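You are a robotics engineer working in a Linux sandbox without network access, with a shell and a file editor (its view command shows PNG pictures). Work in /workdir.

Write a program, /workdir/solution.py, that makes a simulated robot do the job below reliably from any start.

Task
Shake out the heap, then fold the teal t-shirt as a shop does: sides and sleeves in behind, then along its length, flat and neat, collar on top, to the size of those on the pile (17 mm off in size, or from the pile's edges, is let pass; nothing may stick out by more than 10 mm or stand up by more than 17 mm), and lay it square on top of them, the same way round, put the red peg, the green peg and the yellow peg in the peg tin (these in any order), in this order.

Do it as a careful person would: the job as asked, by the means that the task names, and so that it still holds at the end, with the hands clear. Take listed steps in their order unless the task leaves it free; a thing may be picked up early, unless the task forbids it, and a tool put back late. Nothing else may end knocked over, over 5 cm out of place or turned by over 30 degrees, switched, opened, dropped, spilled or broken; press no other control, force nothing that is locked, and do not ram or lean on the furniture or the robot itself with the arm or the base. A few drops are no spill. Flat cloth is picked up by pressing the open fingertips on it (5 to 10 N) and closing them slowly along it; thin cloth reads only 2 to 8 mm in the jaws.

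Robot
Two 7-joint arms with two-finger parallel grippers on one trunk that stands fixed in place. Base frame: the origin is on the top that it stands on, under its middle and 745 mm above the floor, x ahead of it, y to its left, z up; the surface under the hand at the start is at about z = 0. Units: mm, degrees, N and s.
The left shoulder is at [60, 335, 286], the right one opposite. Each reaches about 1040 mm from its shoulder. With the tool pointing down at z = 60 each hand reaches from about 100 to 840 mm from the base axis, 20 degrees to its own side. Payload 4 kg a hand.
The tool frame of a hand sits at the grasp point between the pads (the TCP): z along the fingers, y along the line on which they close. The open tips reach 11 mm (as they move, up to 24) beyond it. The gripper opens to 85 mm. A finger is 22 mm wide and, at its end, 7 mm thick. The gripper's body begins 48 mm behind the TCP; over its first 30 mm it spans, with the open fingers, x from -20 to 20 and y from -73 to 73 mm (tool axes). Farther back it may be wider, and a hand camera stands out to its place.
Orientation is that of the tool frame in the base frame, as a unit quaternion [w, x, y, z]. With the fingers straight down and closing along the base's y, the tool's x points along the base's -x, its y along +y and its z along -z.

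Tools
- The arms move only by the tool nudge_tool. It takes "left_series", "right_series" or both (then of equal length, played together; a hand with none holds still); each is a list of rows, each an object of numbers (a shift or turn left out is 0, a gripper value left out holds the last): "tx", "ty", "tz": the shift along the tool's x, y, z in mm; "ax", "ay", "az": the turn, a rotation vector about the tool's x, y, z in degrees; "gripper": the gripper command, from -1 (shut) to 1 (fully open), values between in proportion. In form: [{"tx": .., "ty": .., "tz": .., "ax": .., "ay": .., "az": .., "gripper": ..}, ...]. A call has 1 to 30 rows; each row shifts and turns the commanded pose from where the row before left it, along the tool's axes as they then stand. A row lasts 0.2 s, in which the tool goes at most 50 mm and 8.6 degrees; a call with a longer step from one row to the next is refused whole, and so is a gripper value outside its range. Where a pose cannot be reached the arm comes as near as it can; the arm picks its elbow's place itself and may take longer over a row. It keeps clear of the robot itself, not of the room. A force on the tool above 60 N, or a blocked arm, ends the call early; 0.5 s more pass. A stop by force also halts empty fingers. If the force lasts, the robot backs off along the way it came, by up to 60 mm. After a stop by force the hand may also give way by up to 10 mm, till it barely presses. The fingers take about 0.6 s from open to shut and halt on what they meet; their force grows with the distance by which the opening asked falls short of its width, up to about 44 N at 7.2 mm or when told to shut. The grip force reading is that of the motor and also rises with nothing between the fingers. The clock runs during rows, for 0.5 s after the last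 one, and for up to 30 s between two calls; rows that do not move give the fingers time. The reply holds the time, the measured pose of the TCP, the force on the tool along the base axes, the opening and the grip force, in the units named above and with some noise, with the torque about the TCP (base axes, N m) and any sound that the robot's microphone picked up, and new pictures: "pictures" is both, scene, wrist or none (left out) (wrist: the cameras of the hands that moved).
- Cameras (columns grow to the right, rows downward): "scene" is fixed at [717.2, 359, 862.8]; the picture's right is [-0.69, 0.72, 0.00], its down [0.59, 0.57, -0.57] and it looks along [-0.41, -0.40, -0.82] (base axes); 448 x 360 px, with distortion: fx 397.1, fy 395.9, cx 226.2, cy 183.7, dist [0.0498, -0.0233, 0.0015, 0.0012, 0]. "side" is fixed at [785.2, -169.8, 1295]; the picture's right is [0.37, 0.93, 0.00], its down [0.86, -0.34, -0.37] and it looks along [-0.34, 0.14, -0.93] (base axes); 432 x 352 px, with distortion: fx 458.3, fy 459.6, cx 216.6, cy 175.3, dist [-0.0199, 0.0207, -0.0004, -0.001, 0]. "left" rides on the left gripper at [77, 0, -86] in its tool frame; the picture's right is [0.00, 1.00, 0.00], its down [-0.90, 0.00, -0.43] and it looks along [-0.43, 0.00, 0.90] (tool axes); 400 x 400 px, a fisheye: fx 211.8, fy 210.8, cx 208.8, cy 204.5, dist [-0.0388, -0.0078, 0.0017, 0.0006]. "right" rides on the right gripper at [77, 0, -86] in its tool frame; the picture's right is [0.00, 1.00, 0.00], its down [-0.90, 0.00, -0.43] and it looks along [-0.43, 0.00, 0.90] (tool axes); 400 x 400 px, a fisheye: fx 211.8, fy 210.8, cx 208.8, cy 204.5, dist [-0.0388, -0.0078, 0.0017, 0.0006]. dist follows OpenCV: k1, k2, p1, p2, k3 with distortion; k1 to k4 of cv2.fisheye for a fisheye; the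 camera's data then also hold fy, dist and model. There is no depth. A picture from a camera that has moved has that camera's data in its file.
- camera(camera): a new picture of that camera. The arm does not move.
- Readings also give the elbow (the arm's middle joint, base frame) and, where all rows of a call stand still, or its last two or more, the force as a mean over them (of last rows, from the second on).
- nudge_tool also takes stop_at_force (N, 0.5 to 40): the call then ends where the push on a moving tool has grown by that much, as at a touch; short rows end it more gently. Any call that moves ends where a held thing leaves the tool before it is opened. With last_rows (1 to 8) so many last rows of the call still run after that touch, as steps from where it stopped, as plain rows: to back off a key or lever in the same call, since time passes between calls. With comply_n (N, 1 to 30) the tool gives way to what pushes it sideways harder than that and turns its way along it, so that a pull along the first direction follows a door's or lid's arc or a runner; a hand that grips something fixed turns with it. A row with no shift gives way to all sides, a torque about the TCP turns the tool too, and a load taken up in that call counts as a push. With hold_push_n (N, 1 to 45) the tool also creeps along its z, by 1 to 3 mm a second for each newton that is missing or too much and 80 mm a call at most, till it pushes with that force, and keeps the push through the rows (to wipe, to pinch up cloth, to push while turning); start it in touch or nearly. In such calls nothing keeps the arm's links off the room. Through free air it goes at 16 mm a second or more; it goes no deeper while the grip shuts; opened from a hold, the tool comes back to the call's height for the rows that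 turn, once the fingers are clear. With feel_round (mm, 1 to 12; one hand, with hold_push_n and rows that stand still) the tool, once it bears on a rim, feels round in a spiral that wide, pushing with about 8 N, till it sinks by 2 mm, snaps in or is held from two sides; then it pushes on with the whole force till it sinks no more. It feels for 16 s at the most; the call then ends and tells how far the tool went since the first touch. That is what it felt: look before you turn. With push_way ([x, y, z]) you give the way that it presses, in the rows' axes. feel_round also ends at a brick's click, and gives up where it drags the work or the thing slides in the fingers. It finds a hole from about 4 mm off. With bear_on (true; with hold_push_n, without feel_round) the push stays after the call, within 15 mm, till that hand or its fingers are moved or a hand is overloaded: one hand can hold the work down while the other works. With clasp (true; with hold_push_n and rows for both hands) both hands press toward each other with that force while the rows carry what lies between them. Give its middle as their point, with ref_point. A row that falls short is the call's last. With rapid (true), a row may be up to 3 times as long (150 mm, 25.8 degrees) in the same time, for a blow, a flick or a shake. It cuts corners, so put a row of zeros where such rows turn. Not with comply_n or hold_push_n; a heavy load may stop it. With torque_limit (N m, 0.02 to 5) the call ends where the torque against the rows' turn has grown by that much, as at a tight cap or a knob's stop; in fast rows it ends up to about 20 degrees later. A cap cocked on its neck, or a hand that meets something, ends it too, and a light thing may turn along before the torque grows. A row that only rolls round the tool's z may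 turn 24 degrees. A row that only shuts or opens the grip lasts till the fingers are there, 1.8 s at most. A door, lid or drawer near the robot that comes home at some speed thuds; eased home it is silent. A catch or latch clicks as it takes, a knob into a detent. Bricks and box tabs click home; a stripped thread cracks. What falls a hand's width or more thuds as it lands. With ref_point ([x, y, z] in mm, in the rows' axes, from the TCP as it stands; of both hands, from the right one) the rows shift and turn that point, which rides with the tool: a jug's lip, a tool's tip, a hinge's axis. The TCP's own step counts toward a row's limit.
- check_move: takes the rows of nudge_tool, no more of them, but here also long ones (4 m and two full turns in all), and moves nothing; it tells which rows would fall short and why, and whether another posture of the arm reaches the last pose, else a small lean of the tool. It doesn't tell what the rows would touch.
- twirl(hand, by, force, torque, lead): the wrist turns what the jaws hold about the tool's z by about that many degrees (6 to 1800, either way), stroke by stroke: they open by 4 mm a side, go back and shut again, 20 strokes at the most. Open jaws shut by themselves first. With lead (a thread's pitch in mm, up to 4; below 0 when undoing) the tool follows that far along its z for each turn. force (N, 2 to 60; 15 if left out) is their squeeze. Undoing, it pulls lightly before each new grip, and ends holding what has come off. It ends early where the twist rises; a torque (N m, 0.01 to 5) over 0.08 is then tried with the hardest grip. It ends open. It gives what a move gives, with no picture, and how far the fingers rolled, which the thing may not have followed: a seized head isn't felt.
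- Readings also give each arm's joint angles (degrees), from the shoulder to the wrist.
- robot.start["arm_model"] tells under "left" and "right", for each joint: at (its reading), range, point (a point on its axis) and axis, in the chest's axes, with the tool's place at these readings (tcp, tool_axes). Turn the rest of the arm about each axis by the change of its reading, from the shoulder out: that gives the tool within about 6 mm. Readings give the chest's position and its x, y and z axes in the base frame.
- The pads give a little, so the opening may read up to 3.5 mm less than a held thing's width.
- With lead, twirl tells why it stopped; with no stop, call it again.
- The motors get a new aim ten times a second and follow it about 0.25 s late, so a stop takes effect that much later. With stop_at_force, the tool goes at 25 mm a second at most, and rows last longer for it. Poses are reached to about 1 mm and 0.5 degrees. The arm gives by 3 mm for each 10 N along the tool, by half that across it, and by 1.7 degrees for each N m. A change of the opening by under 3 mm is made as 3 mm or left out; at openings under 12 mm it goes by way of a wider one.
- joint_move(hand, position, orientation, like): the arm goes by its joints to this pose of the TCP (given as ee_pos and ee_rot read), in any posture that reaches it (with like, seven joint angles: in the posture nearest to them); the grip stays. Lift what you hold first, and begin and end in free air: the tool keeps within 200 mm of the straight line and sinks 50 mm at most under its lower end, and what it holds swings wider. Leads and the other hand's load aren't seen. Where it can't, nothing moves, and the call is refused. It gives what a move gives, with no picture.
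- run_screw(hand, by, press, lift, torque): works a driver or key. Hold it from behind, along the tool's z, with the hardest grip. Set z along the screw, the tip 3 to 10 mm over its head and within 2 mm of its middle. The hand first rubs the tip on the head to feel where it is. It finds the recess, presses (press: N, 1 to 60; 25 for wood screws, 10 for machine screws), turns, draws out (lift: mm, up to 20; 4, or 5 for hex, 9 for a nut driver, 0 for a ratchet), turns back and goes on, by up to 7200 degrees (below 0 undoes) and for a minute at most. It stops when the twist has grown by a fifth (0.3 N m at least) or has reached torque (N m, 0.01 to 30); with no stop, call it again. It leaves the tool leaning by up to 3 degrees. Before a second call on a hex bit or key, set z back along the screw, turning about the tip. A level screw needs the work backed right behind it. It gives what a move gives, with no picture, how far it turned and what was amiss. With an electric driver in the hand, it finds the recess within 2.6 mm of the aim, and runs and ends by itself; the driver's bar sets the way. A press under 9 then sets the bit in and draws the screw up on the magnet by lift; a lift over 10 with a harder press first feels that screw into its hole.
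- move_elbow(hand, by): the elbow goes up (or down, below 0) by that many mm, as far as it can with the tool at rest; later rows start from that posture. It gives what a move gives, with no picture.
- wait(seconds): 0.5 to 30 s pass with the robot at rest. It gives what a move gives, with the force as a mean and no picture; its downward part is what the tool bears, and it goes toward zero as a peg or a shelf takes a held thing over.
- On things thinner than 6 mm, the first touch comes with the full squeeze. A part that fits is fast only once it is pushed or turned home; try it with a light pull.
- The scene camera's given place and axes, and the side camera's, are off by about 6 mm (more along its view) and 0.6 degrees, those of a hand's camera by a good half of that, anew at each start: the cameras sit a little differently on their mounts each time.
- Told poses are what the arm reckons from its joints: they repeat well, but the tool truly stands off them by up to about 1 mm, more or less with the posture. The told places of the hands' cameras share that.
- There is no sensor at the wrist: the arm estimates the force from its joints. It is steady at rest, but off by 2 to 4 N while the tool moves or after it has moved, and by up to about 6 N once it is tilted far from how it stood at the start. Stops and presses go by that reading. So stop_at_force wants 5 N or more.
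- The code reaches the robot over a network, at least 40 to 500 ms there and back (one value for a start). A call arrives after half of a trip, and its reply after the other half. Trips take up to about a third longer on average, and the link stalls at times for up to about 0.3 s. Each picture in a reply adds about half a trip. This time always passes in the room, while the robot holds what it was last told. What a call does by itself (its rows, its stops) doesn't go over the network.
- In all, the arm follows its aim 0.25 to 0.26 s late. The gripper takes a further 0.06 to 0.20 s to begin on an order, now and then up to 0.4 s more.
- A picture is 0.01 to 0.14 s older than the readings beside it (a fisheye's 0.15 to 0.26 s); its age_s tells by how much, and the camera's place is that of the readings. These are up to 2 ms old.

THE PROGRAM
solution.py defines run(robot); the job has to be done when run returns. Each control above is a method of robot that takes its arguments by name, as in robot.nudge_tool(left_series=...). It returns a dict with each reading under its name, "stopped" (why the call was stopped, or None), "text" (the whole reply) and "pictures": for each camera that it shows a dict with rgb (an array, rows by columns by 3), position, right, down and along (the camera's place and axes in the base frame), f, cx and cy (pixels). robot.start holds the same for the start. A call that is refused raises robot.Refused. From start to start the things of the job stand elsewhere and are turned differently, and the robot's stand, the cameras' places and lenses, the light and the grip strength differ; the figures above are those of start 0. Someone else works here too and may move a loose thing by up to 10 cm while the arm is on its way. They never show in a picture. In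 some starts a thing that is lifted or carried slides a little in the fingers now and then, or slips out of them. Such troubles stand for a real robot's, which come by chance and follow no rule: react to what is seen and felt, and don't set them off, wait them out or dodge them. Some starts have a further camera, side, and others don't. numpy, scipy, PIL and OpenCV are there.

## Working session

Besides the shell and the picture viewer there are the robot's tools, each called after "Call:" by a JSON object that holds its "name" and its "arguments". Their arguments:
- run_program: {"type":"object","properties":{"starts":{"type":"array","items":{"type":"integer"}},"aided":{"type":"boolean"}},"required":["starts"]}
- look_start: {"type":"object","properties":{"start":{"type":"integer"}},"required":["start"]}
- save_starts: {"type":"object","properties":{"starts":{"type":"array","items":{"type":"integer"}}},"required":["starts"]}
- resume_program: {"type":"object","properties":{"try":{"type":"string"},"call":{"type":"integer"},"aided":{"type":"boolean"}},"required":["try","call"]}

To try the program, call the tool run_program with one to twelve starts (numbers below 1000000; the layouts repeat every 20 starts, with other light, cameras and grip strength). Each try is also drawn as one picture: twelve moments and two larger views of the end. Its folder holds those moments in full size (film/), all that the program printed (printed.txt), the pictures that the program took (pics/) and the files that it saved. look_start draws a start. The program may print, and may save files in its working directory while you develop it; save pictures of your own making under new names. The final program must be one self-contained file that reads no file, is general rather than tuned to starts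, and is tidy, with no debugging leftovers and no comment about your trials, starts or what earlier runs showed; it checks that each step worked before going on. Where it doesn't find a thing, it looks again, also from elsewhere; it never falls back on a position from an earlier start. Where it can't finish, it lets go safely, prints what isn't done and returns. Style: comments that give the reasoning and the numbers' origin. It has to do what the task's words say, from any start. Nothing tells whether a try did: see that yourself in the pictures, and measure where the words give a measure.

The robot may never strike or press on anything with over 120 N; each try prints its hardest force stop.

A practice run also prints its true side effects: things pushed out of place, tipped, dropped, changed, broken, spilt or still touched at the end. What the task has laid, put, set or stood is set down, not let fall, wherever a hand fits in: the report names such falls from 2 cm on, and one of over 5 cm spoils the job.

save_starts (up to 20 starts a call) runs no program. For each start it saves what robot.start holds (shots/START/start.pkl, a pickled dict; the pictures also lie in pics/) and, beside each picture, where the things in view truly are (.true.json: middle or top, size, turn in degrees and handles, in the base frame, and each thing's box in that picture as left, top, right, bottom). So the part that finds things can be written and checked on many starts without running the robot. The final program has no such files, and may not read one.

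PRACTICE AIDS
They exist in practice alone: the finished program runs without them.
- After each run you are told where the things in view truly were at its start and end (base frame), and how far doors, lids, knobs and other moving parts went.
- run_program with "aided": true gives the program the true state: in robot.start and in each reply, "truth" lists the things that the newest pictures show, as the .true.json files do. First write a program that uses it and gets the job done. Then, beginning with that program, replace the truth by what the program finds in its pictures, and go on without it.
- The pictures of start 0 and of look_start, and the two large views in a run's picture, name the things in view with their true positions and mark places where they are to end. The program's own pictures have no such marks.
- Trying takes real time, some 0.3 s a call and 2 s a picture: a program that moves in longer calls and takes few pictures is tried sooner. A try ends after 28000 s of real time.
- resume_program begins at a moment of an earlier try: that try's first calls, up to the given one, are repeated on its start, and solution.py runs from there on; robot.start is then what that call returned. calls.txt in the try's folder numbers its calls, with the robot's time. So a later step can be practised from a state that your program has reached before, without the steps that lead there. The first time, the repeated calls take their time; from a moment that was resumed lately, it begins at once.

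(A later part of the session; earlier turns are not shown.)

```bash
cd /workdir && cat src/c_vision.py src/d_table.py
```

```text
# ------------------------------------------------------------------ vision

CELL = 2.0                       # mm a cell of the table map, about one pixel of a top view
MAP_X = np.arange(40, 800, CELL)
MAP_Y = np.arange(-760, 760, CELL)
MAP = np.stack(np.meshgrid(MAP_X, MAP_Y, indexing='ij'), -1)

# Hue range (degrees), least saturation and least value (of 255).
COLOURS = {
    'teal': (152, 208, 45, 18),
    'pink': (300, 346, 70, 40),
    'orange': (12, 27, 135, 70),
    'blue': (210, 245, 90, 35),
    'red': (347, 372, 110, 45),
    'green': (95, 151, 70, 35),
    'yellow': (36, 62, 135, 80),
    'print': (43, 75, 90, 90),
}


def project(picture, points):
    """Pixels of base-frame points; far outside the picture where unseen."""
    d = np.asarray(points, float) - picture['position']
    x, y, z = d @ picture['right'], d @ picture['down'], d @ picture['along']
    k = picture.get('dist', np.zeros(5))
    if picture.get('model') == 'fisheye':
        r = np.hypot(x, y) + 1e-9
        t = np.arctan2(r, z)
        gain = t * np.polyval([k[3], k[2], k[1], k[0], 1], t * t) / r
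        a, b, seen = x * gain, y * gain, t < 1.1
    else:
        seen = z > np.hypot(x, y)
        x, y = x / np.where(seen, z, 1e9), y / np.where(seen, z, 1e9)
        r2 = x * x + y * y
        gain = np.polyval([k[4], k[1], k[0], 1], r2)
        a = x * gain + 2 * k[2] * x * y + k[3] * (r2 + 2 * x * x)
        b = y * gain + k[2] * (r2 + 2 * y * y) + 2 * k[3] * x * y
    uv = np.stack([picture['f'] * a + picture['cx'],
                   picture.get('fy', picture['f']) * b + picture['cy']], -1)
    return np.where(seen[..., None], uv, -99.0)


def at_height(xy, z):
    xy = np.asarray(xy, float)
    return np.concatenate([xy, np.full(xy.shape[:-1] + (1,), float(z))], -1)


def balanced(picture):
    """The picture with its colour cast taken out, judged by the table's wood,
    whose red, green and blue stand about as 100 : 83 : 66."""
    rgb = picture['rgb']
    h, s, v = hsv(rgb)
    wood = (h > 15) & (h < 64) & (s > 35) & (s < 135) & (v > 80) & (v < 250)
    if wood.sum() < 2000:
        return picture
    gain = np.array([100, 83, 66]) / np.median(rgb[wood], axis=0)
    gain = np.clip(gain / gain.mean(), 0.85, 1.15)
    return dict(picture, rgb=np.clip(rgb * gain, 0, 255).astype(np.uint8))


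def corrected(picture, rotation, error):
    """A hand camera's picture with its place put right. error is by how much it
    displaces things 480 mm away (tool axes); the told errors of place and of
    axes weigh about the same there, so half is laid to each."""
    half = rotation.apply(error) / 2
    tilt = Rotation.from_rotvec(np.cross(half, rotation.apply([0, 0, 1])) / 480)
    axes = {name: tilt.apply(np.array(picture[name], float)) for name in ('right', 'down', 'along')}
    return dict(picture, position=picture['position'] - half, **axes)


def flatten(picture, z, grid=MAP):
    """The picture laid on the plane at height z, and where that is valid.

    A hand camera's own open fingers cover its picture from 0.15 rad below the
    axis on, save a gap of 0.28 rad to either side.
    """
    uv = project(picture, at_height(grid, z)).astype(np.float32)
    u, v = uv[..., 0], uv[..., 1]
    rows, columns = picture['rgb'].shape[:2]
    valid = (u > 1) & (v > 1) & (u < columns - 2) & (v < rows - 2)
    if picture.get('model') == 'fisheye':
        below = (v - picture['cy']) / picture['f']
        aside = abs(u - picture['cx']) / picture['f']
        valid &= (below < 0.15) | ((aside < 0.26) & (below < 0.55))
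    return cv2.remap(picture['rgb'], u, v, cv2.INTER_LINEAR), valid


def hsv(rgb):
    h, s, v = cv2.split(cv2.cvtColor(rgb, cv2.COLOR_RGB2HSV_FULL).astype(np.float32))
    return h * (360 / 256), s, v


def coloured(rgb, name):
    low, high, saturation, value = COLOURS[name]
    h, s, v = hsv(rgb)
    return ((h - low) % 360 <= high - low) & (s >= saturation) & (v >= value)


def wooden(rgb):
    h, s, v = hsv(rgb)
    return (h > 20) & (h < 64) & (s > 48) & (s < 138) & (v > 60)


def disc(radius):
    n = 2 * int(round(radius / CELL)) + 1
    return cv2.getStructuringElement(cv2.MORPH_ELLIPSE, (n, n))


def morph(mask, operation, radius):
    return cv2.morphologyEx(mask.astype(np.uint8), operation, disc(radius)) > 0


def largest(mask):
    labels, count = ndimage.label(mask)
    if not count:
        return mask
    return labels == 1 + np.argmax(np.bincount(labels.ravel())[1:])


def outline(mask, grid=MAP):
    contours, _ = cv2.findContours(mask.astype(np.uint8), cv2.RETR_EXTERNAL, cv2.CHAIN_APPROX_NONE)
    c = max(contours, key=len)[:, 0]
    return grid[c[:, 1], c[:, 0]]


def signed_depth(mask):
    """How far each cell lies inside the mask (mm); below zero outside it."""
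    inside, outside = (cv2.distanceTransform(m.astype(np.uint8), cv2.DIST_L2, 5) for m in (mask, ~mask))
    return (CELL * np.clip(np.where(mask, inside - 0.5, 0.5 - outside), -999, 999)).astype(np.float32)


def sample(field, xy):
    xy = np.asarray(xy, float)
    index = [(xy[..., 0] - MAP_X[0]) / CELL, (xy[..., 1] - MAP_Y[0]) / CELL]
    return ndimage.map_coordinates(field.astype(np.float32, copy=False), np.reshape(index, (2, -1)),
                                   output=float, order=1, mode='nearest').reshape(xy.shape[:-1])


def agreed(views, test):
    """Cells that pass the test in every view that shows them. What stands up
    is thrown a different way by each camera, so this keeps its footprint."""
    passed = np.logical_and.reduce([test(rgb) | ~valid for rgb, valid in views])
    return passed & np.logical_or.reduce([valid for _, valid in views])


def tealness(rgb):
    """Share of cloth in a cell, up to scale: 0 lies midway between the wood's
    and the cloth's colour, so a blurred edge is cut at its middle."""
    r, g, b = cv2.split(rgb.astype(np.float32))
    return ((g + b) / 2 - r) / (r + g + b + 30)


def displacement(first, second):
    """By how much things lie shifted in the second of two pictures from one place."""
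    (a, a_valid), (b, b_valid) = (flatten(picture, 20) for picture in (first, second))
    a, b = (cv2.GaussianBlur(tealness(rgb), (0, 0), 2.5) for rgb in (a, b))
    near = np.linalg.norm(MAP - first['position'][:2], axis=-1) < 300
    cells = morph(a_valid & b_valid & near, cv2.MORPH_ERODE, 30) & (np.hypot(*np.gradient(a)) > 0.004)
    if cells.sum() < 200:
        return np.zeros(2)
    return optimize.least_squares(lambda q: sample(b, MAP[cells] + q[:2]) - a[cells] + q[2] / 100,
                                  np.zeros(3), loss='soft_l1', f_scale=0.02).x[:2]


def relief(pictures, mask, floor):
    """The heights of a folded shirt's top, 10 mm in from its rim: at each place the
    plane, in steps of 1 mm, on which the grain of the cloth agrees best between the
    pictures. A broad patch finds the plane roughly, which rules out chance matches."""
    steps = np.arange(-150, 150.0)
    grid = MAP[mask].mean(0) + np.stack(np.meshgrid(steps, steps, indexing='ij'), -1)
    depth = sample(signed_depth(mask), grid)
    levels = np.arange(floor - 10, floor + 65)
    broad, fine = [], []
    for z in levels:
        grains = []
        for picture in pictures:
            rgb, valid = flatten(picture, z, grid)
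            light = np.log(rgb.astype(np.float32).sum(-1) + 20)
            grain = cv2.GaussianBlur(light, (0, 0), 0.9) - cv2.GaussianBlur(light, (0, 0), 4)
            grains.append((valid & (depth > 6)) * grain / np.sqrt(cv2.GaussianBlur(grain ** 2, (0, 0), 4) + 1e-5))
        score = sum(a * b for a, b in itertools.combinations(grains, 2))
        broad.append(cv2.GaussianBlur(score, (0, 0), 13))
        fine.append(cv2.GaussianBlur(score, (0, 0), 5))
    rough = ndimage.median_filter(levels[ndimage.gaussian_filter1d(broad, 2, axis=0).argmax(0)], 15)
    fine = np.where(abs(levels[:, None, None] - rough) < 9, ndimage.gaussian_filter1d(fine, 1, axis=0), -np.inf)
    return ndimage.median_filter(levels[fine.argmax(0)], 11)[depth > 10]


class Shirt:
    """What a set of top views shows of the teal shirt, whose outline lies at about
    height z. It is cut from its background at a level of tealness."""

    def __init__(self, pictures, z=4.0, level=-0.02):
        self.views = [flatten(p, z) for p in pictures]
        core = agreed(self.views, lambda rgb: coloured(rgb, 'teal'))
        core = largest(morph(core, cv2.MORPH_OPEN, 3))
        near = morph(core, cv2.MORPH_DILATE, 5)
        mask = core | (near & agreed(self.views, lambda rgb: tealness(rgb) > level))
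        # The print on the chest is yellow, and may lie on the rim of a fold.
        hull = morph(mask, cv2.MORPH_CLOSE, 50)
        yellow = [(coloured(rgb, 'print') | coloured(rgb, 'yellow')) & valid & hull for rgb, valid in self.views]
        self.print = morph(np.logical_or.reduce(yellow), cv2.MORPH_OPEN, 3)
        # Its disc is 44 mm across, and so not to be mistaken for a peg.
        self.chest_up = any(morph(cells, cv2.MORPH_OPEN, 10).any() for cells in yellow)
        mask |= hull & morph(self.print, cv2.MORPH_DILATE, 22)
        self.mask = ndimage.binary_fill_holes(largest(morph(mask, cv2.MORPH_CLOSE, 3)))
        self.area = self.mask.sum() * CELL ** 2
        if self.area:
            self.rim = outline(self.mask)
            self.middle = MAP[self.mask].mean(0)
            self.depth = signed_depth(self.mask)

    def outward(self, xy, radius=30.0):
        """The way out of the cloth at a point of its rim."""
        close = self.mask & (np.linalg.norm(MAP - xy, axis=-1) < radius)
        return unit(xy - MAP[close].mean(0)) if close.any() else unit(xy - self.middle)

    def tips(self):
        """Corners of the outline, each with the share of cloth round it
        (0.5 on a straight edge, 0.25 at a right angle)."""
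        kernel = disc(28).astype(np.float32)
        share = sample(cv2.filter2D(self.mask.astype(np.float32), -1, kernel / kernel.sum()), self.rim)
        share = ndimage.gaussian_filter1d(share, 1.5, mode='wrap')
        best = (share == ndimage.minimum_filter1d(share, 25, mode='wrap')) & (share < 0.46)
        return [(self.rim[i], share[i]) for i in np.flatnonzero(best)]

    def edge(self, start, direction, reach=330.0):
        """How far from start the cloth last ends along a direction."""
        steps = np.arange(0, reach)
        depth = sample(self.depth, start + steps[:, None] * direction)
        inside = np.flatnonzero(depth > 0)
        return steps[inside[-1]] + min(depth[inside[-1]], 1.0) if len(inside) else 0.0

    def hem(self, expected=None):
        """The best fit of the body's lower end, a U of the hem and 150 mm of each
        side: its frame, its width and the mean miss in mm."""
        across = np.linspace(-0.46, 0.46, 15)
        up = np.linspace(15, 150, 10)

        def misses(q):
            frame = Frame(q[:2], q[2])
            rim = frame.at(np.r_[0 * across, up, up], q[3] * np.r_[across, 0 * up + 0.5, 0 * up - 0.5])
            # Nothing lies beside a hem's corners, as the sleeves do beside a fold across the chest.
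            beside = frame.at(up[:4], np.array([[1], [-1]]) * (q[3] / 2 + 30))
            return np.r_[sample(self.depth, rim), np.maximum(0, sample(self.depth, beside).ravel() + 15),
                         0.5 * (q[3] - np.clip(q[3], WIDTH - 25, WIDTH + 8))]

        guesses = []
        for heading in np.arange(0, 360, 6.0):
            u, v = turned(self.rim, -heading).T
            sides = v[(u > u.min() + 25) & (u < u.min() + 130)]
            if len(sides):
                origin = turned([np.percentile(u, 6), (sides.min() + sides.max()) / 2], heading)
                guesses.append(np.r_[origin, heading, WIDTH - 10])
        if expected:
            guesses = [np.r_[expected.origin, expected.heading, WIDTH - 10]]
        guesses.sort(key=lambda q: abs(misses(q)).mean())
        fits = [optimize.least_squares(misses, q, loss='soft_l1', f_scale=4, max_nfev=25).x for q in guesses[:4]]
        best = min(fits, key=lambda q: abs(misses(q)).mean())
        return Frame(best[:2], wrap(best[2])), best[3], abs(misses(best)).sum() / 36

    def spread_out(self, hem):
        """The best fit of the whole open shirt, sleeves aside, starting from its
        hem. Gives a frame whose u runs from the hem's middle to the neck's, and
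        the worst faults in mm."""
        across = np.linspace(-0.44, 0.44, 9)
        up = np.linspace(20, 215, 9)
        out = np.array([62, 78, 94, 110, 126])
        notch = np.array([-45, -25, 0, 25, 45])

        def misses(q):
            frame, (width, length, tilt, lopsided) = Frame(q[:2], q[2]), q[3:]
            top = np.r_[out, -out, notch]
            drop = np.r_[SLOPE * (out - NECK), SLOPE * (out - NECK), 17 * (1 - (notch / NECK) ** 2)]
            u = np.r_[tilt * across, up, up, length - drop + lopsided * top / WIDTH]
            v = np.r_[width * across, 0 * up + width / 2, 0 * up - width / 2, top]
            return sample(self.depth, frame.at(u, v))

        fit = optimize.least_squares(misses, np.r_[hem.origin, hem.heading, WIDTH, LENGTH, 0, 0],
                                     loss='soft_l1', f_scale=4, max_nfev=40)
        width, length, tilt, lopsided = fit.x[3:]
        faults = {'narrow': WIDTH - width, 'short': LENGTH - length, 'skew': max(abs(tilt), abs(lopsided)),
                  'ragged': np.sort(abs(fit.fun))[-4:].mean(), 'creased': 100 * self.creases()}
        return Frame(fit.x[:2], wrap(fit.x[2])), faults

    def creases(self):
        """The share of the cloth, 14 mm in from its rim, on which the shading
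        changes sharply: by over 1.1 % a millimetre."""
        inner = (self.depth > 14) & ~morph(self.print, cv2.MORPH_DILATE, 26)
        shares = []
        for rgb, valid in self.views:
            light = np.log(cv2.GaussianBlur(rgb[..., 1:].astype(np.float32).sum(-1), (0, 0), 1.8) + 10)
            steep = np.hypot(*np.gradient(light)) / CELL > 0.011
            if (inner & valid).any():
                shares.append(steep[inner & valid].mean())
        return float(np.mean(shares)) if shares else 1.0


def package(mask, heading=None):
    """Frame, greatest length and greatest width of a folded shirt. Its long sides give
    the heading; the collar's end is the one whose corners are cut by the shoulders."""
    rim = outline(mask)
    known = heading is not None
    if not known:
        box = cv2.boxPoints(cv2.minAreaRect(rim.astype(np.float32)))
        heading = bearing(max(box[1] - box[0], box[2] - box[1], key=np.linalg.norm))
    for _ in range(2):
        u, v = turned(rim, -heading).T
        flank = abs(u - (u.min() + u.max()) / 2) < 0.36 * np.ptp(u)
        lines = [np.polyfit(u[flank & side], v[flank & side], 1) for side in (v > v.mean(), v < v.mean())]
        heading += np.degrees(np.arctan(np.mean(lines, 0)[0]))
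    local = turned(rim, -heading)
    frame = Frame(turned((local.min(0) + local.max(0)) / 2, heading), heading)
    if not known and frame.local(MAP[mask]).mean(0)[0] < 0:
        frame.heading += 180
    frame.heading = wrap(frame.heading)
    return (frame, *(np.ptp(local, axis=0) + CELL / 2))


def sides(mask, frame, length, width):
    """How far out from a frame's origin a folded shirt reaches: all along its left side,
    its right side and its fold, rounded corners left out, and at the collar's points."""
    u, v = frame.local(outline(mask)).T
    found = [np.array([out[abs(along - at) < 6].max(initial=0) for at in np.linspace(-0.34, 0.34, 18) * span]
                      + [out.max()]) for along, out, span in ((u, v, length), (u, -v, length), (v, u, width))]
    return found + [np.array([-u.min()])]


class Table:
    """Where the top is bare, and where things stand up from it."""

    def __init__(self):
        self.bare = np.zeros(MAP.shape[:2], bool)
        self.tall = np.zeros(MAP.shape[:2], bool)
        self.known = np.zeros(MAP.shape[:2], bool)

    def update(self, pictures, shirt):
        """What the shirt hides stays as it was last seen; at first it is bare."""
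        views = [flatten(p, 0) for p in pictures]
        seen = np.logical_or.reduce([valid for _, valid in views])
        bare = np.logical_or.reduce([wooden(rgb) & valid for rgb, valid in views])
        hidden = morph(shirt.mask | np.logical_or.reduce(
            [coloured(rgb, 'teal') & valid for rgb, valid in views]), cv2.MORPH_DILATE, 10)
        tall = np.zeros_like(bare)
        # The tray's rim, the pile and the tin, each laid on the plane of its top.
        for name, z in (('orange', 60), ('pink', 50), ('blue', 44)):
            tops = agreed([flatten(p, z) for p in pictures], lambda rgb: coloured(rgb, name))
            tall |= ndimage.binary_fill_holes(morph(tops, cv2.MORPH_OPEN, 8))
        for name in PEGS:
            peg = np.logical_or.reduce([coloured(rgb, name) & valid for rgb, valid in views])
            bare &= ~morph(morph(peg, cv2.MORPH_OPEN, 2), cv2.MORPH_DILATE, 4)
        self.bare = np.where(hidden, self.bare | ~self.known, np.where(seen, bare & ~tall, self.bare))
        self.tall = np.where(seen & ~hidden, tall, self.tall)
        self.known |= seen
        free = largest(morph(morph(self.bare, cv2.MORPH_CLOSE, 2), cv2.MORPH_OPEN, 10))
        self.room = signed_depth(free)
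        self.headroom = -signed_depth(self.tall)

    def cramped(self, xy, closing, opening):
        """By how many mm a hand that pinches here lacks room: for its fingertips
        on the bare top, and for its knuckles, 30 mm farther out, beside tall things."""
        frame = Frame(xy, closing)
        corners = np.array([[-1], [1]]), np.array([-11, 11])
        tips = frame.at(corners[0] * (opening / 2 + 7), corners[1])
        knuckles = frame.at(corners[0] * (opening / 2 + 30), corners[1] * 1.8)
        return max(0, 4 - sample(self.room, tips).min(), 4 - sample(self.headroom, knuckles).min())

    def lane(self):
        """The frame at the hem's middle in which the open shirt has most room,
        collar away from the robot and as well within both arms' reach as may be."""
        u = np.array([-40, 0, 25, 90, 160, 230, 260, 310, 370, LENGTH])
        v = np.array([140, 160, 180, 160, 160, 160, 195, 205, 165, NECK])
        rim = np.c_[np.tile(u, 3), np.r_[v, -v, 0 * v]]
        origins = np.stack(np.meshgrid(np.arange(200, 291, 5.0), np.arange(-300, 301, 3.0)), -1).reshape(-1, 2)
        options = []
        for heading in np.arange(-15, 16, 3.0):
            points = origins[:, None] + turned(rim, heading)
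            room = np.minimum(sample(self.room, points), sample(self.headroom, points) - 12)
            cost = ((np.maximum(0, 26 - room) ** 2).sum(1) + 0.5 * heading ** 2
                    + 0.04 * (290 - origins[:, 0]) ** 2 + 0.006 * origins[:, 1] ** 2)
            options.append((cost.min(), heading, origins[np.argmin(cost)]))
        _, heading, origin = min(options, key=lambda option: option[0])
        return Frame(origin, heading)
```

```bash
cd /workdir && cat src/d_table.py src/e_cloth.py
```

```text
class Table:
    """Where the top is bare, and where things stand up from it."""

    def __init__(self):
        self.bare = np.zeros(MAP.shape[:2], bool)
        self.tall = np.zeros(MAP.shape[:2], bool)
        self.known = np.zeros(MAP.shape[:2], bool)

    def update(self, pictures, shirt):
        """What the shirt hides stays as it was last seen; at first it is bare."""
        views = [flatten(p, 0) for p in pictures]
        seen = np.logical_or.reduce([valid for _, valid in views])
        bare = np.logical_or.reduce([wooden(rgb) & valid for rgb, valid in views])
        hidden = morph(shirt.mask | np.logical_or.reduce(
            [coloured(rgb, 'teal') & valid for rgb, valid in views]), cv2.MORPH_DILATE, 10)
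        tall = np.zeros_like(bare)
        # The tray's rim, the pile and the tin, each laid on the plane of its top.
        for name, z in (('orange', 60), ('pink', 50), ('blue', 44)):
            tops = agreed([flatten(p, z) for p in pictures], lambda rgb: coloured(rgb, name))
            tall |= ndimage.binary_fill_holes(morph(tops, cv2.MORPH_OPEN, 8))
        for name in PEGS:
            peg = np.logical_or.reduce([coloured(rgb, name) & valid for rgb, valid in views])
            bare &= ~morph(morph(peg, cv2.MORPH_OPEN, 2), cv2.MORPH_DILATE, 4)
        self.bare = np.where(hidden, self.bare | ~self.known, np.where(seen, bare & ~tall, self.bare))
        self.tall = np.where(seen & ~hidden, tall, self.tall)
        self.known |= seen
        free = largest(morph(morph(self.bare, cv2.MORPH_CLOSE, 2), cv2.MORPH_OPEN, 10))
        self.room = signed_depth(free)
        self.headroom = -signed_depth(self.tall)

    def cramped(self, xy, closing, opening):
        """By how many mm a hand that pinches here lacks room: for its fingertips
        on the bare top, and for its knuckles, 30 mm farther out, beside tall things."""
        frame = Frame(xy, closing)
        corners = np.array([[-1], [1]]), np.array([-11, 11])
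        tips = frame.at(corners[0] * (opening / 2 + 7), corners[1])
        knuckles = frame.at(corners[0] * (opening / 2 + 30), corners[1] * 1.8)
        return max(0, 4 - sample(self.room, tips).min(), 4 - sample(self.headroom, knuckles).min())

    def lane(self):
        """The frame at the hem's middle in which the open shirt has most room,
        collar away from the robot and as well within both arms' reach as may be."""
        u = np.array([-40, 0, 25, 90, 160, 230, 260, 310, 370, LENGTH])
        v = np.array([140, 160, 180, 160, 160, 160, 195, 205, 165, NECK])
        rim = np.c_[np.tile(u, 3), np.r_[v, -v, 0 * v]]
        origins = np.stack(np.meshgrid(np.arange(200, 291, 5.0), np.arange(-300, 301, 3.0)), -1).reshape(-1, 2)
        options = []
        for heading in np.arange(-15, 16, 3.0):
            points = origins[:, None] + turned(rim, heading)
            room = np.minimum(sample(self.room, points), sample(self.headroom, points) - 12)
            cost = ((np.maximum(0, 26 - room) ** 2).sum(1) + 0.5 * heading ** 2
                    + 0.04 * (290 - origins[:, 0]) ** 2 + 0.006 * origins[:, 1] ** 2)
            options.append((cost.min(), heading, origins[np.argmin(cost)]))
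        _, heading, origin = min(options, key=lambda option: option[0])
        return Frame(origin, heading)


# ------------------------------------------------------------ handling cloth

class Spot:
    """A place to pinch: the point between the fingertips, the bearing out of
    the cloth along which they close, and how far that may be turned."""

    def __init__(self, xy, outward, opening=40.0, freedom=0.0, floor=0.5):
        self.xy, self.outward, self.opening = np.asarray(xy, float), outward, opening
        self.freedom, self.floor = freedom, floor

    def poses(self, hand, then=0.0, facing=None):
        """(cost, pose) with both fingertips on the floor, best first.

        The wrist must be free to turn by then degrees afterwards. The hand may
        lean only about the line of closing, else one fingertip would lift; less
        far towards the camera's side, where the camera would meet the table.
        """
        lean = np.arange(-30, 46, 3.0)
        c, s = way(lean)
        reach = tip_reach(self.opening)
        options = []
        for slew in np.arange(-self.freedom, self.freedom + 1, 15.0):
            for heading in wrap(self.outward + slew + np.array([90, 270])) if facing is None else [facing]:
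                # The pad, 22 mm wide, lands on its corner when it leans.
                poses = np.c_[self.xy - np.outer((reach - 8) * s, way(heading)), self.floor + reach * c + 11 * abs(s),
                              0 * lean + heading, np.outer(lean, way(heading))]
                wound = abs(heading + then + 25 * SIDE[hand])
                cost = (abs(lean) + 2 * strain(hand, poses) + 0.4 * abs(slew) + 0.03 * abs(heading + then / 2)
                        + 2 * max(0, wound - 135) + 6 * abs(heading - unwound(hand, self.xy, heading, 150)))
                options.append((cost.min(), poses[cost.argmin()]))
        return sorted(options, key=lambda option: option[0])


def pinch_poses(spots, then=0.0):
    """The cost and the poses of the best pinches that keep the hands 35 mm apart."""
    options = []
    for choice in itertools.product(*(spot.poses(hand, then) for hand, spot in spots.items())):
        costs, poses = zip(*choice)
        crowded = max(0, 35 - gap(*poses)) if len(poses) == 2 else 0
        options.append((sum(costs) + 8 * crowded, dict(zip(spots, poses))))
    return min(options, key=lambda option: option[0])


def wiped(hand, p, wipe):
    """Poses that draw the fingertips along the cloth from p, and then lift them."""
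    tip = tip_of(p)
    out = tip_pose(hand, tip[:2] + wipe, tip[2], p[3], p[4:])
    return out, eased(hand, shifted(out, dz=70))


def together(path):
    """Poses of both hands, one pair after the other, as legs."""
    return {hand: [poses[hand] for poses in path] for hand in path[0]}


class Hands:
    """Looking, pinching, carrying and letting go."""

    def __init__(self, robot):
        self.robot = robot
        self.arms = Arms(robot)
        self.table = Table()
        self.lane = None
        self.shirt = None
        self.pictures = []
        self.errors = {hand: np.zeros(3) for hand in HANDS}

    def photo(self, hand):
        return corrected(balanced(self.arms.read['pictures'][hand]), self.arms.rotation(hand), self.errors[hand])

    def calibrate(self):
        """Turned about the upright through its own lens, a hand camera must see
        the same table. By how much it does not, tells how far off it sits."""
        shots, turns = [], []
        for heading in (55, -55):
            self.arms.travel({hand: pose([465, SIDE[hand] * 130] - 77 * way(heading), 400, heading)
                              for hand in HANDS}, 'wrist')
            shots.append({hand: self.photo(hand) for hand in HANDS})
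            turns.append(attitude(pose((0, 0), 0, heading)).as_matrix()[:2, :2])
        for hand in HANDS:
            error = np.linalg.solve(turns[1] - turns[0], displacement(shots[0][hand], shots[1][hand]))
            if np.linalg.norm(error) < 16:
                self.errors[hand][:2] += error

    def look(self, y=None, z=4.0):
        """Both hand cameras from 400 mm up: each sees the whole lane past its fingers."""
        arms = self.arms
        y = self.lane.at(LENGTH / 2, 0)[1] if y is None else y
        posts = {hand: eased(hand, pose([390, y + SIDE[hand] * 135], 400)) for hand in HANDS}
        arms.travel(posts, 'wrist')
        self.pictures = [self.photo(hand) for hand in HANDS]
        for hand in HANDS:
            # The upper arm's roll creeps from move to move, till the elbows get in the way.
            if abs(arms.joints(hand)[2]) > 20:
                arms.repose(hand, posts[hand])
        self.shirt = Shirt(self.pictures, z)
        self.table.update(self.pictures, self.shirt)

    def view_from_above(self, xy, z):
        """The right hand's picture, with its camera over xy and its TCP at height z."""
        self.arms.travel({'right': eased('right', pose(xy - [70, 0], z))}, 'wrist')
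        self.picture = self.photo('right')
        return self.picture

    def park(self, hand):
        self.arms.travel({hand: HOME[hand]})

    def pinch(self, spots, then=0.0, pinned=1.0, least=0.8):
        """Press the open fingertips on the cloth and shut them along it.

        Pinned, the hand moves in as the jaws shut, so that the inner finger
        stands still and the cloth behind it is not dragged.
        """
        arms = self.arms
        poses = pinch_poses(spots, then)[1]
        arms.move({hand: [(shifted(p, dz=130), spots[hand].opening), shifted(p, dz=14)]
                   for hand, p in poses.items()})
        free = {hand: arms.force(hand)[2] for hand in poses}
        arms.move({hand: [(p, None, 2)] for hand, p in poses.items()}, loaded=True)
        legs = {}
        for hand, spot in spots.items():
            # The arm gives 0.3 mm a newton; 5 to 10 N are wanted.
            push = arms.force(hand)[2] - free[hand]
            p = shifted(poses[hand], dz=0.3 * (max(push, 0) - np.clip(push, 4, 8)))
            closing = way(wrap(p[3] + 90, 180, middle=spot.outward))
            legs[hand] = []
            for left in (0.8, 0.6, 0.4, 0.2, 0.0):
                inward = -closing * (1 - left) * (spot.opening / 2 - 2) * pinned
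                rise = tip_reach(left * spot.opening) - tip_reach(spot.opening)
                legs[hand].append((shifted(p, *inward, rise), left * spot.opening))
            legs[hand].append((legs[hand][-1][0], 0, 3))
        arms.insist(legs, loaded=True)
        for hand in spots:
            if not self.holding(hand) or arms.opening(hand) < least:
                raise Missed('the %s hand got too little cloth' % hand)
        return {hand: arms.goal[hand] for hand in spots}

    def holding(self, hand):
        """Empty jaws read 0; cloth reads 2 to 8 mm, a wad of it more."""
        return 0.8 < self.arms.opening(hand) < 27

    def check_grip(self):
        for hand in HANDS:
            if not self.holding(hand):
                raise Trouble('the cloth has slipped from the %s hand' % hand)

    def release(self, hands=HANDS, opening=34, wipe=None):
        """Open, and draw the fingers out along themselves. A pinch leaves a ridge;
        a wipe (mm, out of the cloth) strokes it flat with the inner finger."""
        legs = {}
        for hand in hands:
            p = self.arms.goal[hand]
            if wipe is None:
                out = shifted(p, *(-45 * pointing(p)))
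                legs[hand] = [(shifted(p, dz=2), opening), (shifted(p, dz=4), opening, 2), out,
                              eased(hand, shifted(out, dz=45))]
            else:
                out, up = wiped(hand, p, wipe)
                legs[hand] = [(shifted(p, dz=2), opening), (shifted(p, *(4 * unit(wipe)), 1), opening, 2),
                              (out, opening, 4), up]
        self.arms.insist(legs)

    def pair(self, u, v, z, half, headings, turn=0.0, lean=0.0):
        """Poses with the fingertips round a point of the lane, half to each side of it.
        With turn 0 they stand abreast; lean sets the wrists apart."""
        line = way(self.lane.heading + 90 + turn)
        poses = {}
        for hand in HANDS:
            xy = self.lane.at(u, v) + SIDE[hand] * half * line
            poses[hand] = tip_pose(hand, xy, z, unwound(hand, xy, headings[hand], 145), -SIDE[hand] * lean * line)
        return poses

    def carry(self, path, **options):
        self.arms.move(together(path), **options)

    def abandon(self):
        """After a mishap: lay down in the lane whatever the hands still hold."""
        arms = self.arms
        for _ in range(3):
            try:
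                held = [hand for hand in HANDS if self.holding(hand)]
                if any(tip_of(arms.goal[hand])[2] > 50 for hand in held):
                    self.carry([{hand: eased(hand, shifted(p, dz=max(0, 300 - p[2]))) for hand, p in arms.goal.items()}])
                    headings = {hand: np.clip(arms.goal[hand][3], -90, 90) for hand in HANDS}
                    if len(held) == 2:
                        half = np.linalg.norm(arms.position('left') - arms.position('right')) / 2
                        path = [self.pair(u, 0, z, np.clip(half, 70, 140), headings) for u, z in ((340, 460), (20, 12))]
                    else:
                        side, idle = SIDE[held[0]], OTHER[held[0]]
                        path = [dict(self.pair(u, -side * 150, z, 150, headings), **{idle: shifted(HOME[idle], dz=100)})
                                for u, z in ((120, 500), (340, 490), (20, 12))]
                    self.carry(path)
                if held:
                    self.release(held)
                return
            except Trouble as trouble:
                print('Trying again:', trouble)
```

```bash
cd /workdir && cat src/f_open.py
```

```text
# -------------------------------------------------------- opening the shirt

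HOIST = 170.0        # how far up the lane the shirt is shaken
HIGH = 475.0         # and how high: clear of the table, by any two corners
PASSES = 20          # shakes at most, in one attempt

# The most that an open shirt may be amiss: in mm, and the percentage of it that is creased.
FLAT = {'narrow': 14, 'short': 14, 'skew': 25, 'ragged': 11, 'creased': 9}


class Opener(Hands):
    """Brings the shirt from any lie to open, face down, collar away."""

    def open_shirt(self):
        """Lift, shake and lay down till the shirt lies flat; gives its frame.
        Each pass frees the end that hangs, and keeps the folds of the end that it holds."""
        ends = None          # where the hands last let go
        swap = None          # the hem's frame, if it was laid down for the hands to change places
        tried = []           # corners that gave no hold
        history = []
        for count in range(PASSES):
            shirt = self.find_shirt()
            hem, width, miss = shirt.hem(swap)
            frame, faults = shirt.spread_out(hem)
            whole = miss < 7 and faults['short'] < 70
            ready = whole and not shirt.chest_up and self.in_lane(frame)
            # A small fault that many passes have not cured is let pass.
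            if ready and all(faults[name] < limit * (1 + 0.15 * max(0, count - 7)) for name, limit in FLAT.items()):
                return frame
            try:
                spots = [self.corner_spot(hem, width, side) for side in (1, -1)]
                if self.table.tall[shirt.mask].mean() > 0.25:
                    history.append('fetch')
                    ends = swap = None
                    self.fetch()
                elif ready and history[-1:] == ['hem'] and self.shoulder_spots(frame):
                    history.append('shoulders')
                    ends, swap = self.shoulder_pass(self.shoulder_spots(frame)), None
                elif all(spots) and miss < (14 if swap else 6.5) and history[-4:] != ['hem'] * 4:
                    history.append('hem')
                    crossed = shirt.chest_up if whole else None
                    if swap:
                        crossed = np.linalg.norm(spots[0].xy - ends[0]) < np.linalg.norm(spots[1].xy - ends[0])
                    ends, swap = self.hem_pass(hem, spots, crossed)
                else:
                    history.append('tips')
                    spots = self.tip_spots(ends, tried) if len(tried) < 8 else {}
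                    tried += [spot.xy for spot in spots.values()]
                    ends, swap, tried = self.tip_pass(spots) if spots else self.fetch(), None, []
            except Trouble as trouble:
                print('Trying again:', trouble)
                if not isinstance(trouble, Missed):
                    ends = swap = None
                self.abandon()
        raise Trouble('the shirt would not lie open')

    def find_shirt(self):
        """Over the lane, then to both sides of it. Even in a tight heap it covers 150 cm2."""
        for y in (None, 280, -280):
            self.look(y)
            if self.shirt.area > 15000:
                return self.shirt
        raise Trouble('the teal shirt was not found')

    def in_lane(self, frame):
        """Near its place, and with the shoulders far enough on the table to be pinched."""
        ends = self.lane.local(frame.at([0, LENGTH], 0))
        return (abs(ends[:, 1]).max() < 50 and abs(ends[0, 0]) < 55
                and sample(self.table.room, frame.at(LENGTH - 15, [-72, 72])).min() > 8)

    def fetch(self):
        """Bring the shirt to the lane with one hand, when it lies on other things or
        offers no two corners. It is taken well inside its rim, at whatever height it is felt."""
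        arms, shirt = self.arms, self.shirt
        inner = MAP[shirt.depth > min(32, shirt.depth.max() - 3)]
        hand = HANDS[int(shirt.middle[1] < 0)]
        cost = (np.linalg.norm(inner - self.lane.at(0, 0), axis=1)
                + 5 * strain(hand, np.array([pose(xy, 60) for xy in inner])))
        spot = Spot(inner[cost.argmin()], 90)
        self.park(OTHER[hand])
        p = spot.poses(hand)[0][1]
        arms.move({hand: [(shifted(p, dz=200), spot.opening), shifted(p, dz=110)]})
        spot.floor += max(0, arms.touch_down(hand, p[2])[2] - p[2] - 1)
        p = self.pinch({hand: spot}, pinned=0)[hand]
        arms.move({hand: [shifted(p, dz=60), tip_pose(hand, spot.xy, 480, p[3])]}, step=30)
        self.abandon()

    def corner_spot(self, hem, width, side):
        """Across the hem, 14 mm in from the side seam, so that both layers come."""
        u, v = hem.local(self.shirt.rim).T
        near = np.hypot(u, v - side * width / 2) < 90
        corner = np.argmax(np.where(near, side * v - u, -999))
        for inward in range(14, 45, 6) if near.any() else ():
            start = hem.at(u[corner] + 60, v[corner] - side * inward)
            edge = self.shirt.edge(start, -way(hem.heading), 90)
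            spot = Spot(start - (edge - 10) * way(hem.heading), hem.heading + 180, freedom=30)
            if not self.table.cramped(spot.xy, spot.outward, spot.opening):
                return spot
        return None

    def hem_pass(self, hem, spots, wanted):
        """Lift by the hem, shake, and lay down again towards the robot.

        The face on top stays on top if the left hand has the hem's left corner,
        and is turned under if the hands are crossed over. Where the wrong face
        would come up, the hem is laid down a quarter turn on instead, so that
        the hands can change places.
        """
        options = []
        for crossed in (False, True):
            held = dict(zip(HANDS, spots[::-1] if crossed else spots))
            then = wrap(self.lane.heading - hem.heading + 180 * crossed)
            wrong = wanted is not None and crossed != wanted
            options.append((pinch_poses(held, then)[0] + 8 * max(0, abs(then) - 110) + 150 * wrong, held, then, wrong))
        _, held, then, wrong = min(options, key=lambda option: option[0])
        grips = self.pinch(held, then, pinned=0.5, least=2.3)
        headings = {hand: grips[hand][3] + then for hand in HANDS}
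        half = WIDTH / 2 - 15
        self.hoist(grips, half - 4, headings)
        picture = self.shake(half - 4, headings)
        if wrong or (wanted is None and self.print_shows(picture)):
            return self.lay_across(half, headings)
        # The shoulders come down beyond their place, so that they are dragged flat; the wipe drags 30 mm more.
        self.carry([self.pair(LENGTH + 65, 0, 410, half, headings, lean=15), self.pair(120, 0, 40, half, headings),
                    self.pair(45, 0, 9, half, headings), self.pair(45, 0, 6, half - 2, headings)])
        return self.let_lie(-way(self.lane.heading)), None

    def print_shows(self, picture):
        """Whether the print is seen on the far face of the hanging shirt, which would come up."""
        v, z = np.meshgrid(np.arange(-130, 130, CELL), np.arange(70, 330, CELL))
        uv = project(picture, np.dstack([self.lane.at(HOIST, v), z])).astype(np.float32)
        rgb = cv2.remap(picture['rgb'], uv[..., 0], uv[..., 1], cv2.INTER_LINEAR)
        within = ndimage.binary_fill_holes(morph(coloured(rgb, 'teal'), cv2.MORPH_CLOSE, 8))
        return (coloured(rgb, 'print') & within).sum() * CELL ** 2 > 400

    def shoulder_spots(self, frame):
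        spots = {}
        for hand in HANDS:
            start = frame.at(300, SIDE[hand] * 125)
            edge = self.shirt.edge(start, way(frame.heading), 150)
            spots[hand] = Spot(start + (edge - 10) * way(frame.heading), frame.heading, freedom=15)
        return None if any(self.table.cramped(s.xy, s.outward, s.opening) for s in spots.values()) else spots

    def shoulder_pass(self, spots):
        grips = self.pinch(spots, pinned=0.5)
        headings = {hand: grips[hand][3] for hand in HANDS}
        half = np.linalg.norm(spots['left'].xy - spots['right'].xy) / 2
        self.hoist(grips, half - 3, headings)
        self.shake(half - 3, headings)
        return self.lay_away(half, headings, 365, wipe=True)

    def tip_spots(self, ends, tried):
        """Two sharp corners far apart. After a lay that showed no hem, one of them
        lies well off the line by which the shirt hung, so that the next lay differs."""
        shirt = self.shirt
        found = []
        places = shirt.tips() + [(xy, 0.62) for xy in shirt.rim[::20]]
        for xy, share in places:
            outward = shirt.outward(xy)
            for bite in (14, 24):
                spot = Spot(xy - bite * outward, bearing(outward), freedom=15)
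                if not self.table.cramped(spot.xy, spot.outward, spot.opening):
                    again = sum(np.linalg.norm(spot.xy - old) < 12 for old in tried)
                    found.append((spot, 400 * share + bite + 40 * again, {hand: spot.poses(hand)[0][0] for hand in HANDS}))
                    break
        options = []
        for left, left_cost, left_reach in found:
            for right, right_cost, right_reach in found:
                span = left.xy - right.xy
                distance, aslant = np.linalg.norm(span), abs(wrap(bearing(span) - 90))
                # Hands in file need more room than hands abreast.
                if distance < 150 + 2 * max(0, aslant - 45) or aslant > 100:
                    continue
                cost = (left_cost + right_cost + 0.7 * (left_reach['left'] + right_reach['right'])
                        - min(distance, 330) + 0.2 * aslant)
                if ends is not None:
                    off = abs(Frame(ends[0], bearing(ends[1] - ends[0])).local([left.xy, right.xy])[:, 1])
                    cost += -min(off.max(), 170) + 0.5 * off.min()
                options.append((cost, {'left': left, 'right': right}))
        for _, spots in sorted(options, key=lambda option: option[0])[:12]:
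            poses = pinch_poses(spots)[1]
            if gap(*poses.values()) > 20 and self.arms.reaches(together([
                    {hand: shifted(p, dz=dz) for hand, p in poses.items()} for dz in (130, 0)])):
                return spots
        return {}

    def tip_pass(self, spots):
        """Lift by two corners, draw them apart till the cloth is taut, shake, lay down."""
        grips = self.pinch(spots, pinned=0.3)
        half = np.linalg.norm(grips['left'][:2] - grips['right'][:2]) / 2
        headings = dict.fromkeys(HANDS, self.lane.heading)
        self.hoist(grips, half, headings)

        def pull():
            return (self.arms.force('right') - self.arms.force('left'))[:2] @ way(self.lane.heading + 90) / 2

        # No two points of the shirt lie more than 540 mm apart; it stretches by 3 mm a newton.
        while pull() < 4 and half < 265:
            half += 25 if half < 190 else 15
            self.carry([self.pair(HOIST, 0, HIGH, half, headings, lean=15)], loaded=True)
            self.check_grip()
        half -= 6 + np.clip(1.6 * (pull() - 2.5), 0, 20)
        self.shake(half, headings)
        # A wide span is from sleeve to sleeve, and the hem hangs 340 mm below it.
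        return self.lay_away(half, headings, 340 if half > 175 else 420)

    def hoist(self, grips, half, headings):
        self.carry([{hand: shifted(p, dz=45) for hand, p in grips.items()},
                    self.pair(HOIST, 0, HIGH, half, headings, lean=15)])
        self.check_grip()

    def shake(self, half, headings):
        self.carry([self.pair(HOIST, 0, HIGH + dz, half, headings, lean=15) for dz in (0, -80, 20, -80, 20, 0)],
                   step=140, rapid=True, pictures='scene')
        self.check_grip()
        return balanced(self.arms.read['pictures']['scene'])

    def lay_away(self, half, headings, hanging, wipe=False):
        """Up the lane. The lower edge comes down at a flat angle, which keeps it
        from curling; nearer than x = 185 the cloth would swing against the trunk."""
        first, last = max(-80, 185 - self.lane.origin[0]), min(hanging + 20, LENGTH - 55)
        spans = np.arange(half, 60, -5)
        room = sample(self.table.room, self.lane.at(np.array([[[last]], [[last - 70]]]), np.array([[1], [-1]]) * spans))
        fits = spans[room.min((0, 1)) > 28]
        narrow = fits[0] if len(fits) else min(half, 130)
        self.carry([self.pair(first, 0, hanging + 25, half, headings, lean=15),
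                    self.pair(first + 190, 0, hanging - 100, half, headings, lean=8),
                    self.pair(last - 120, 0, 110, half, headings),
                    self.pair(last - 35, 0, 30, narrow, headings), self.pair(last, 0, 7, narrow - 2, headings)])
        return self.let_lie(way(self.lane.heading) if wipe else None)

    def across(self, half, headings, turn):
        """The way to lay the hem along the lane, on the side nearer to both arms.
        The arms pass each other only low down, so the turn is ended there."""
        side = -1 if self.lane.at(HOIST, 0)[1] > 0 else 1
        stations = ((-60, 440, 0.4), (-120, 240, 0.9), (80, 35, 1.0), (105, 7, 1.0))
        return side, [self.pair(165, side * v, z, half, {hand: headings[hand] + share * turn for hand in HANDS}, share * turn)
                      for v, z, share in stations]

    def lay_across(self, half, headings):
        for turn in (-90, 90) if self.lane.at(HOIST, 0)[1] > 0 else (90, -90):
            side, path = self.across(half, headings, turn)
            if self.arms.reaches(together(path)):
                break
        self.carry(path)
        ends = self.let_lie(side * way(self.lane.heading + 90), 22)
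        return ends, Frame(np.mean(ends, 0), self.lane.heading - 90 * side)

    def let_lie(self, outward, wipe=45):
        ends = [self.arms.position(hand)[:2] for hand in HANDS]
        self.release(wipe=None if outward is None else wipe * outward)
        return ends
```

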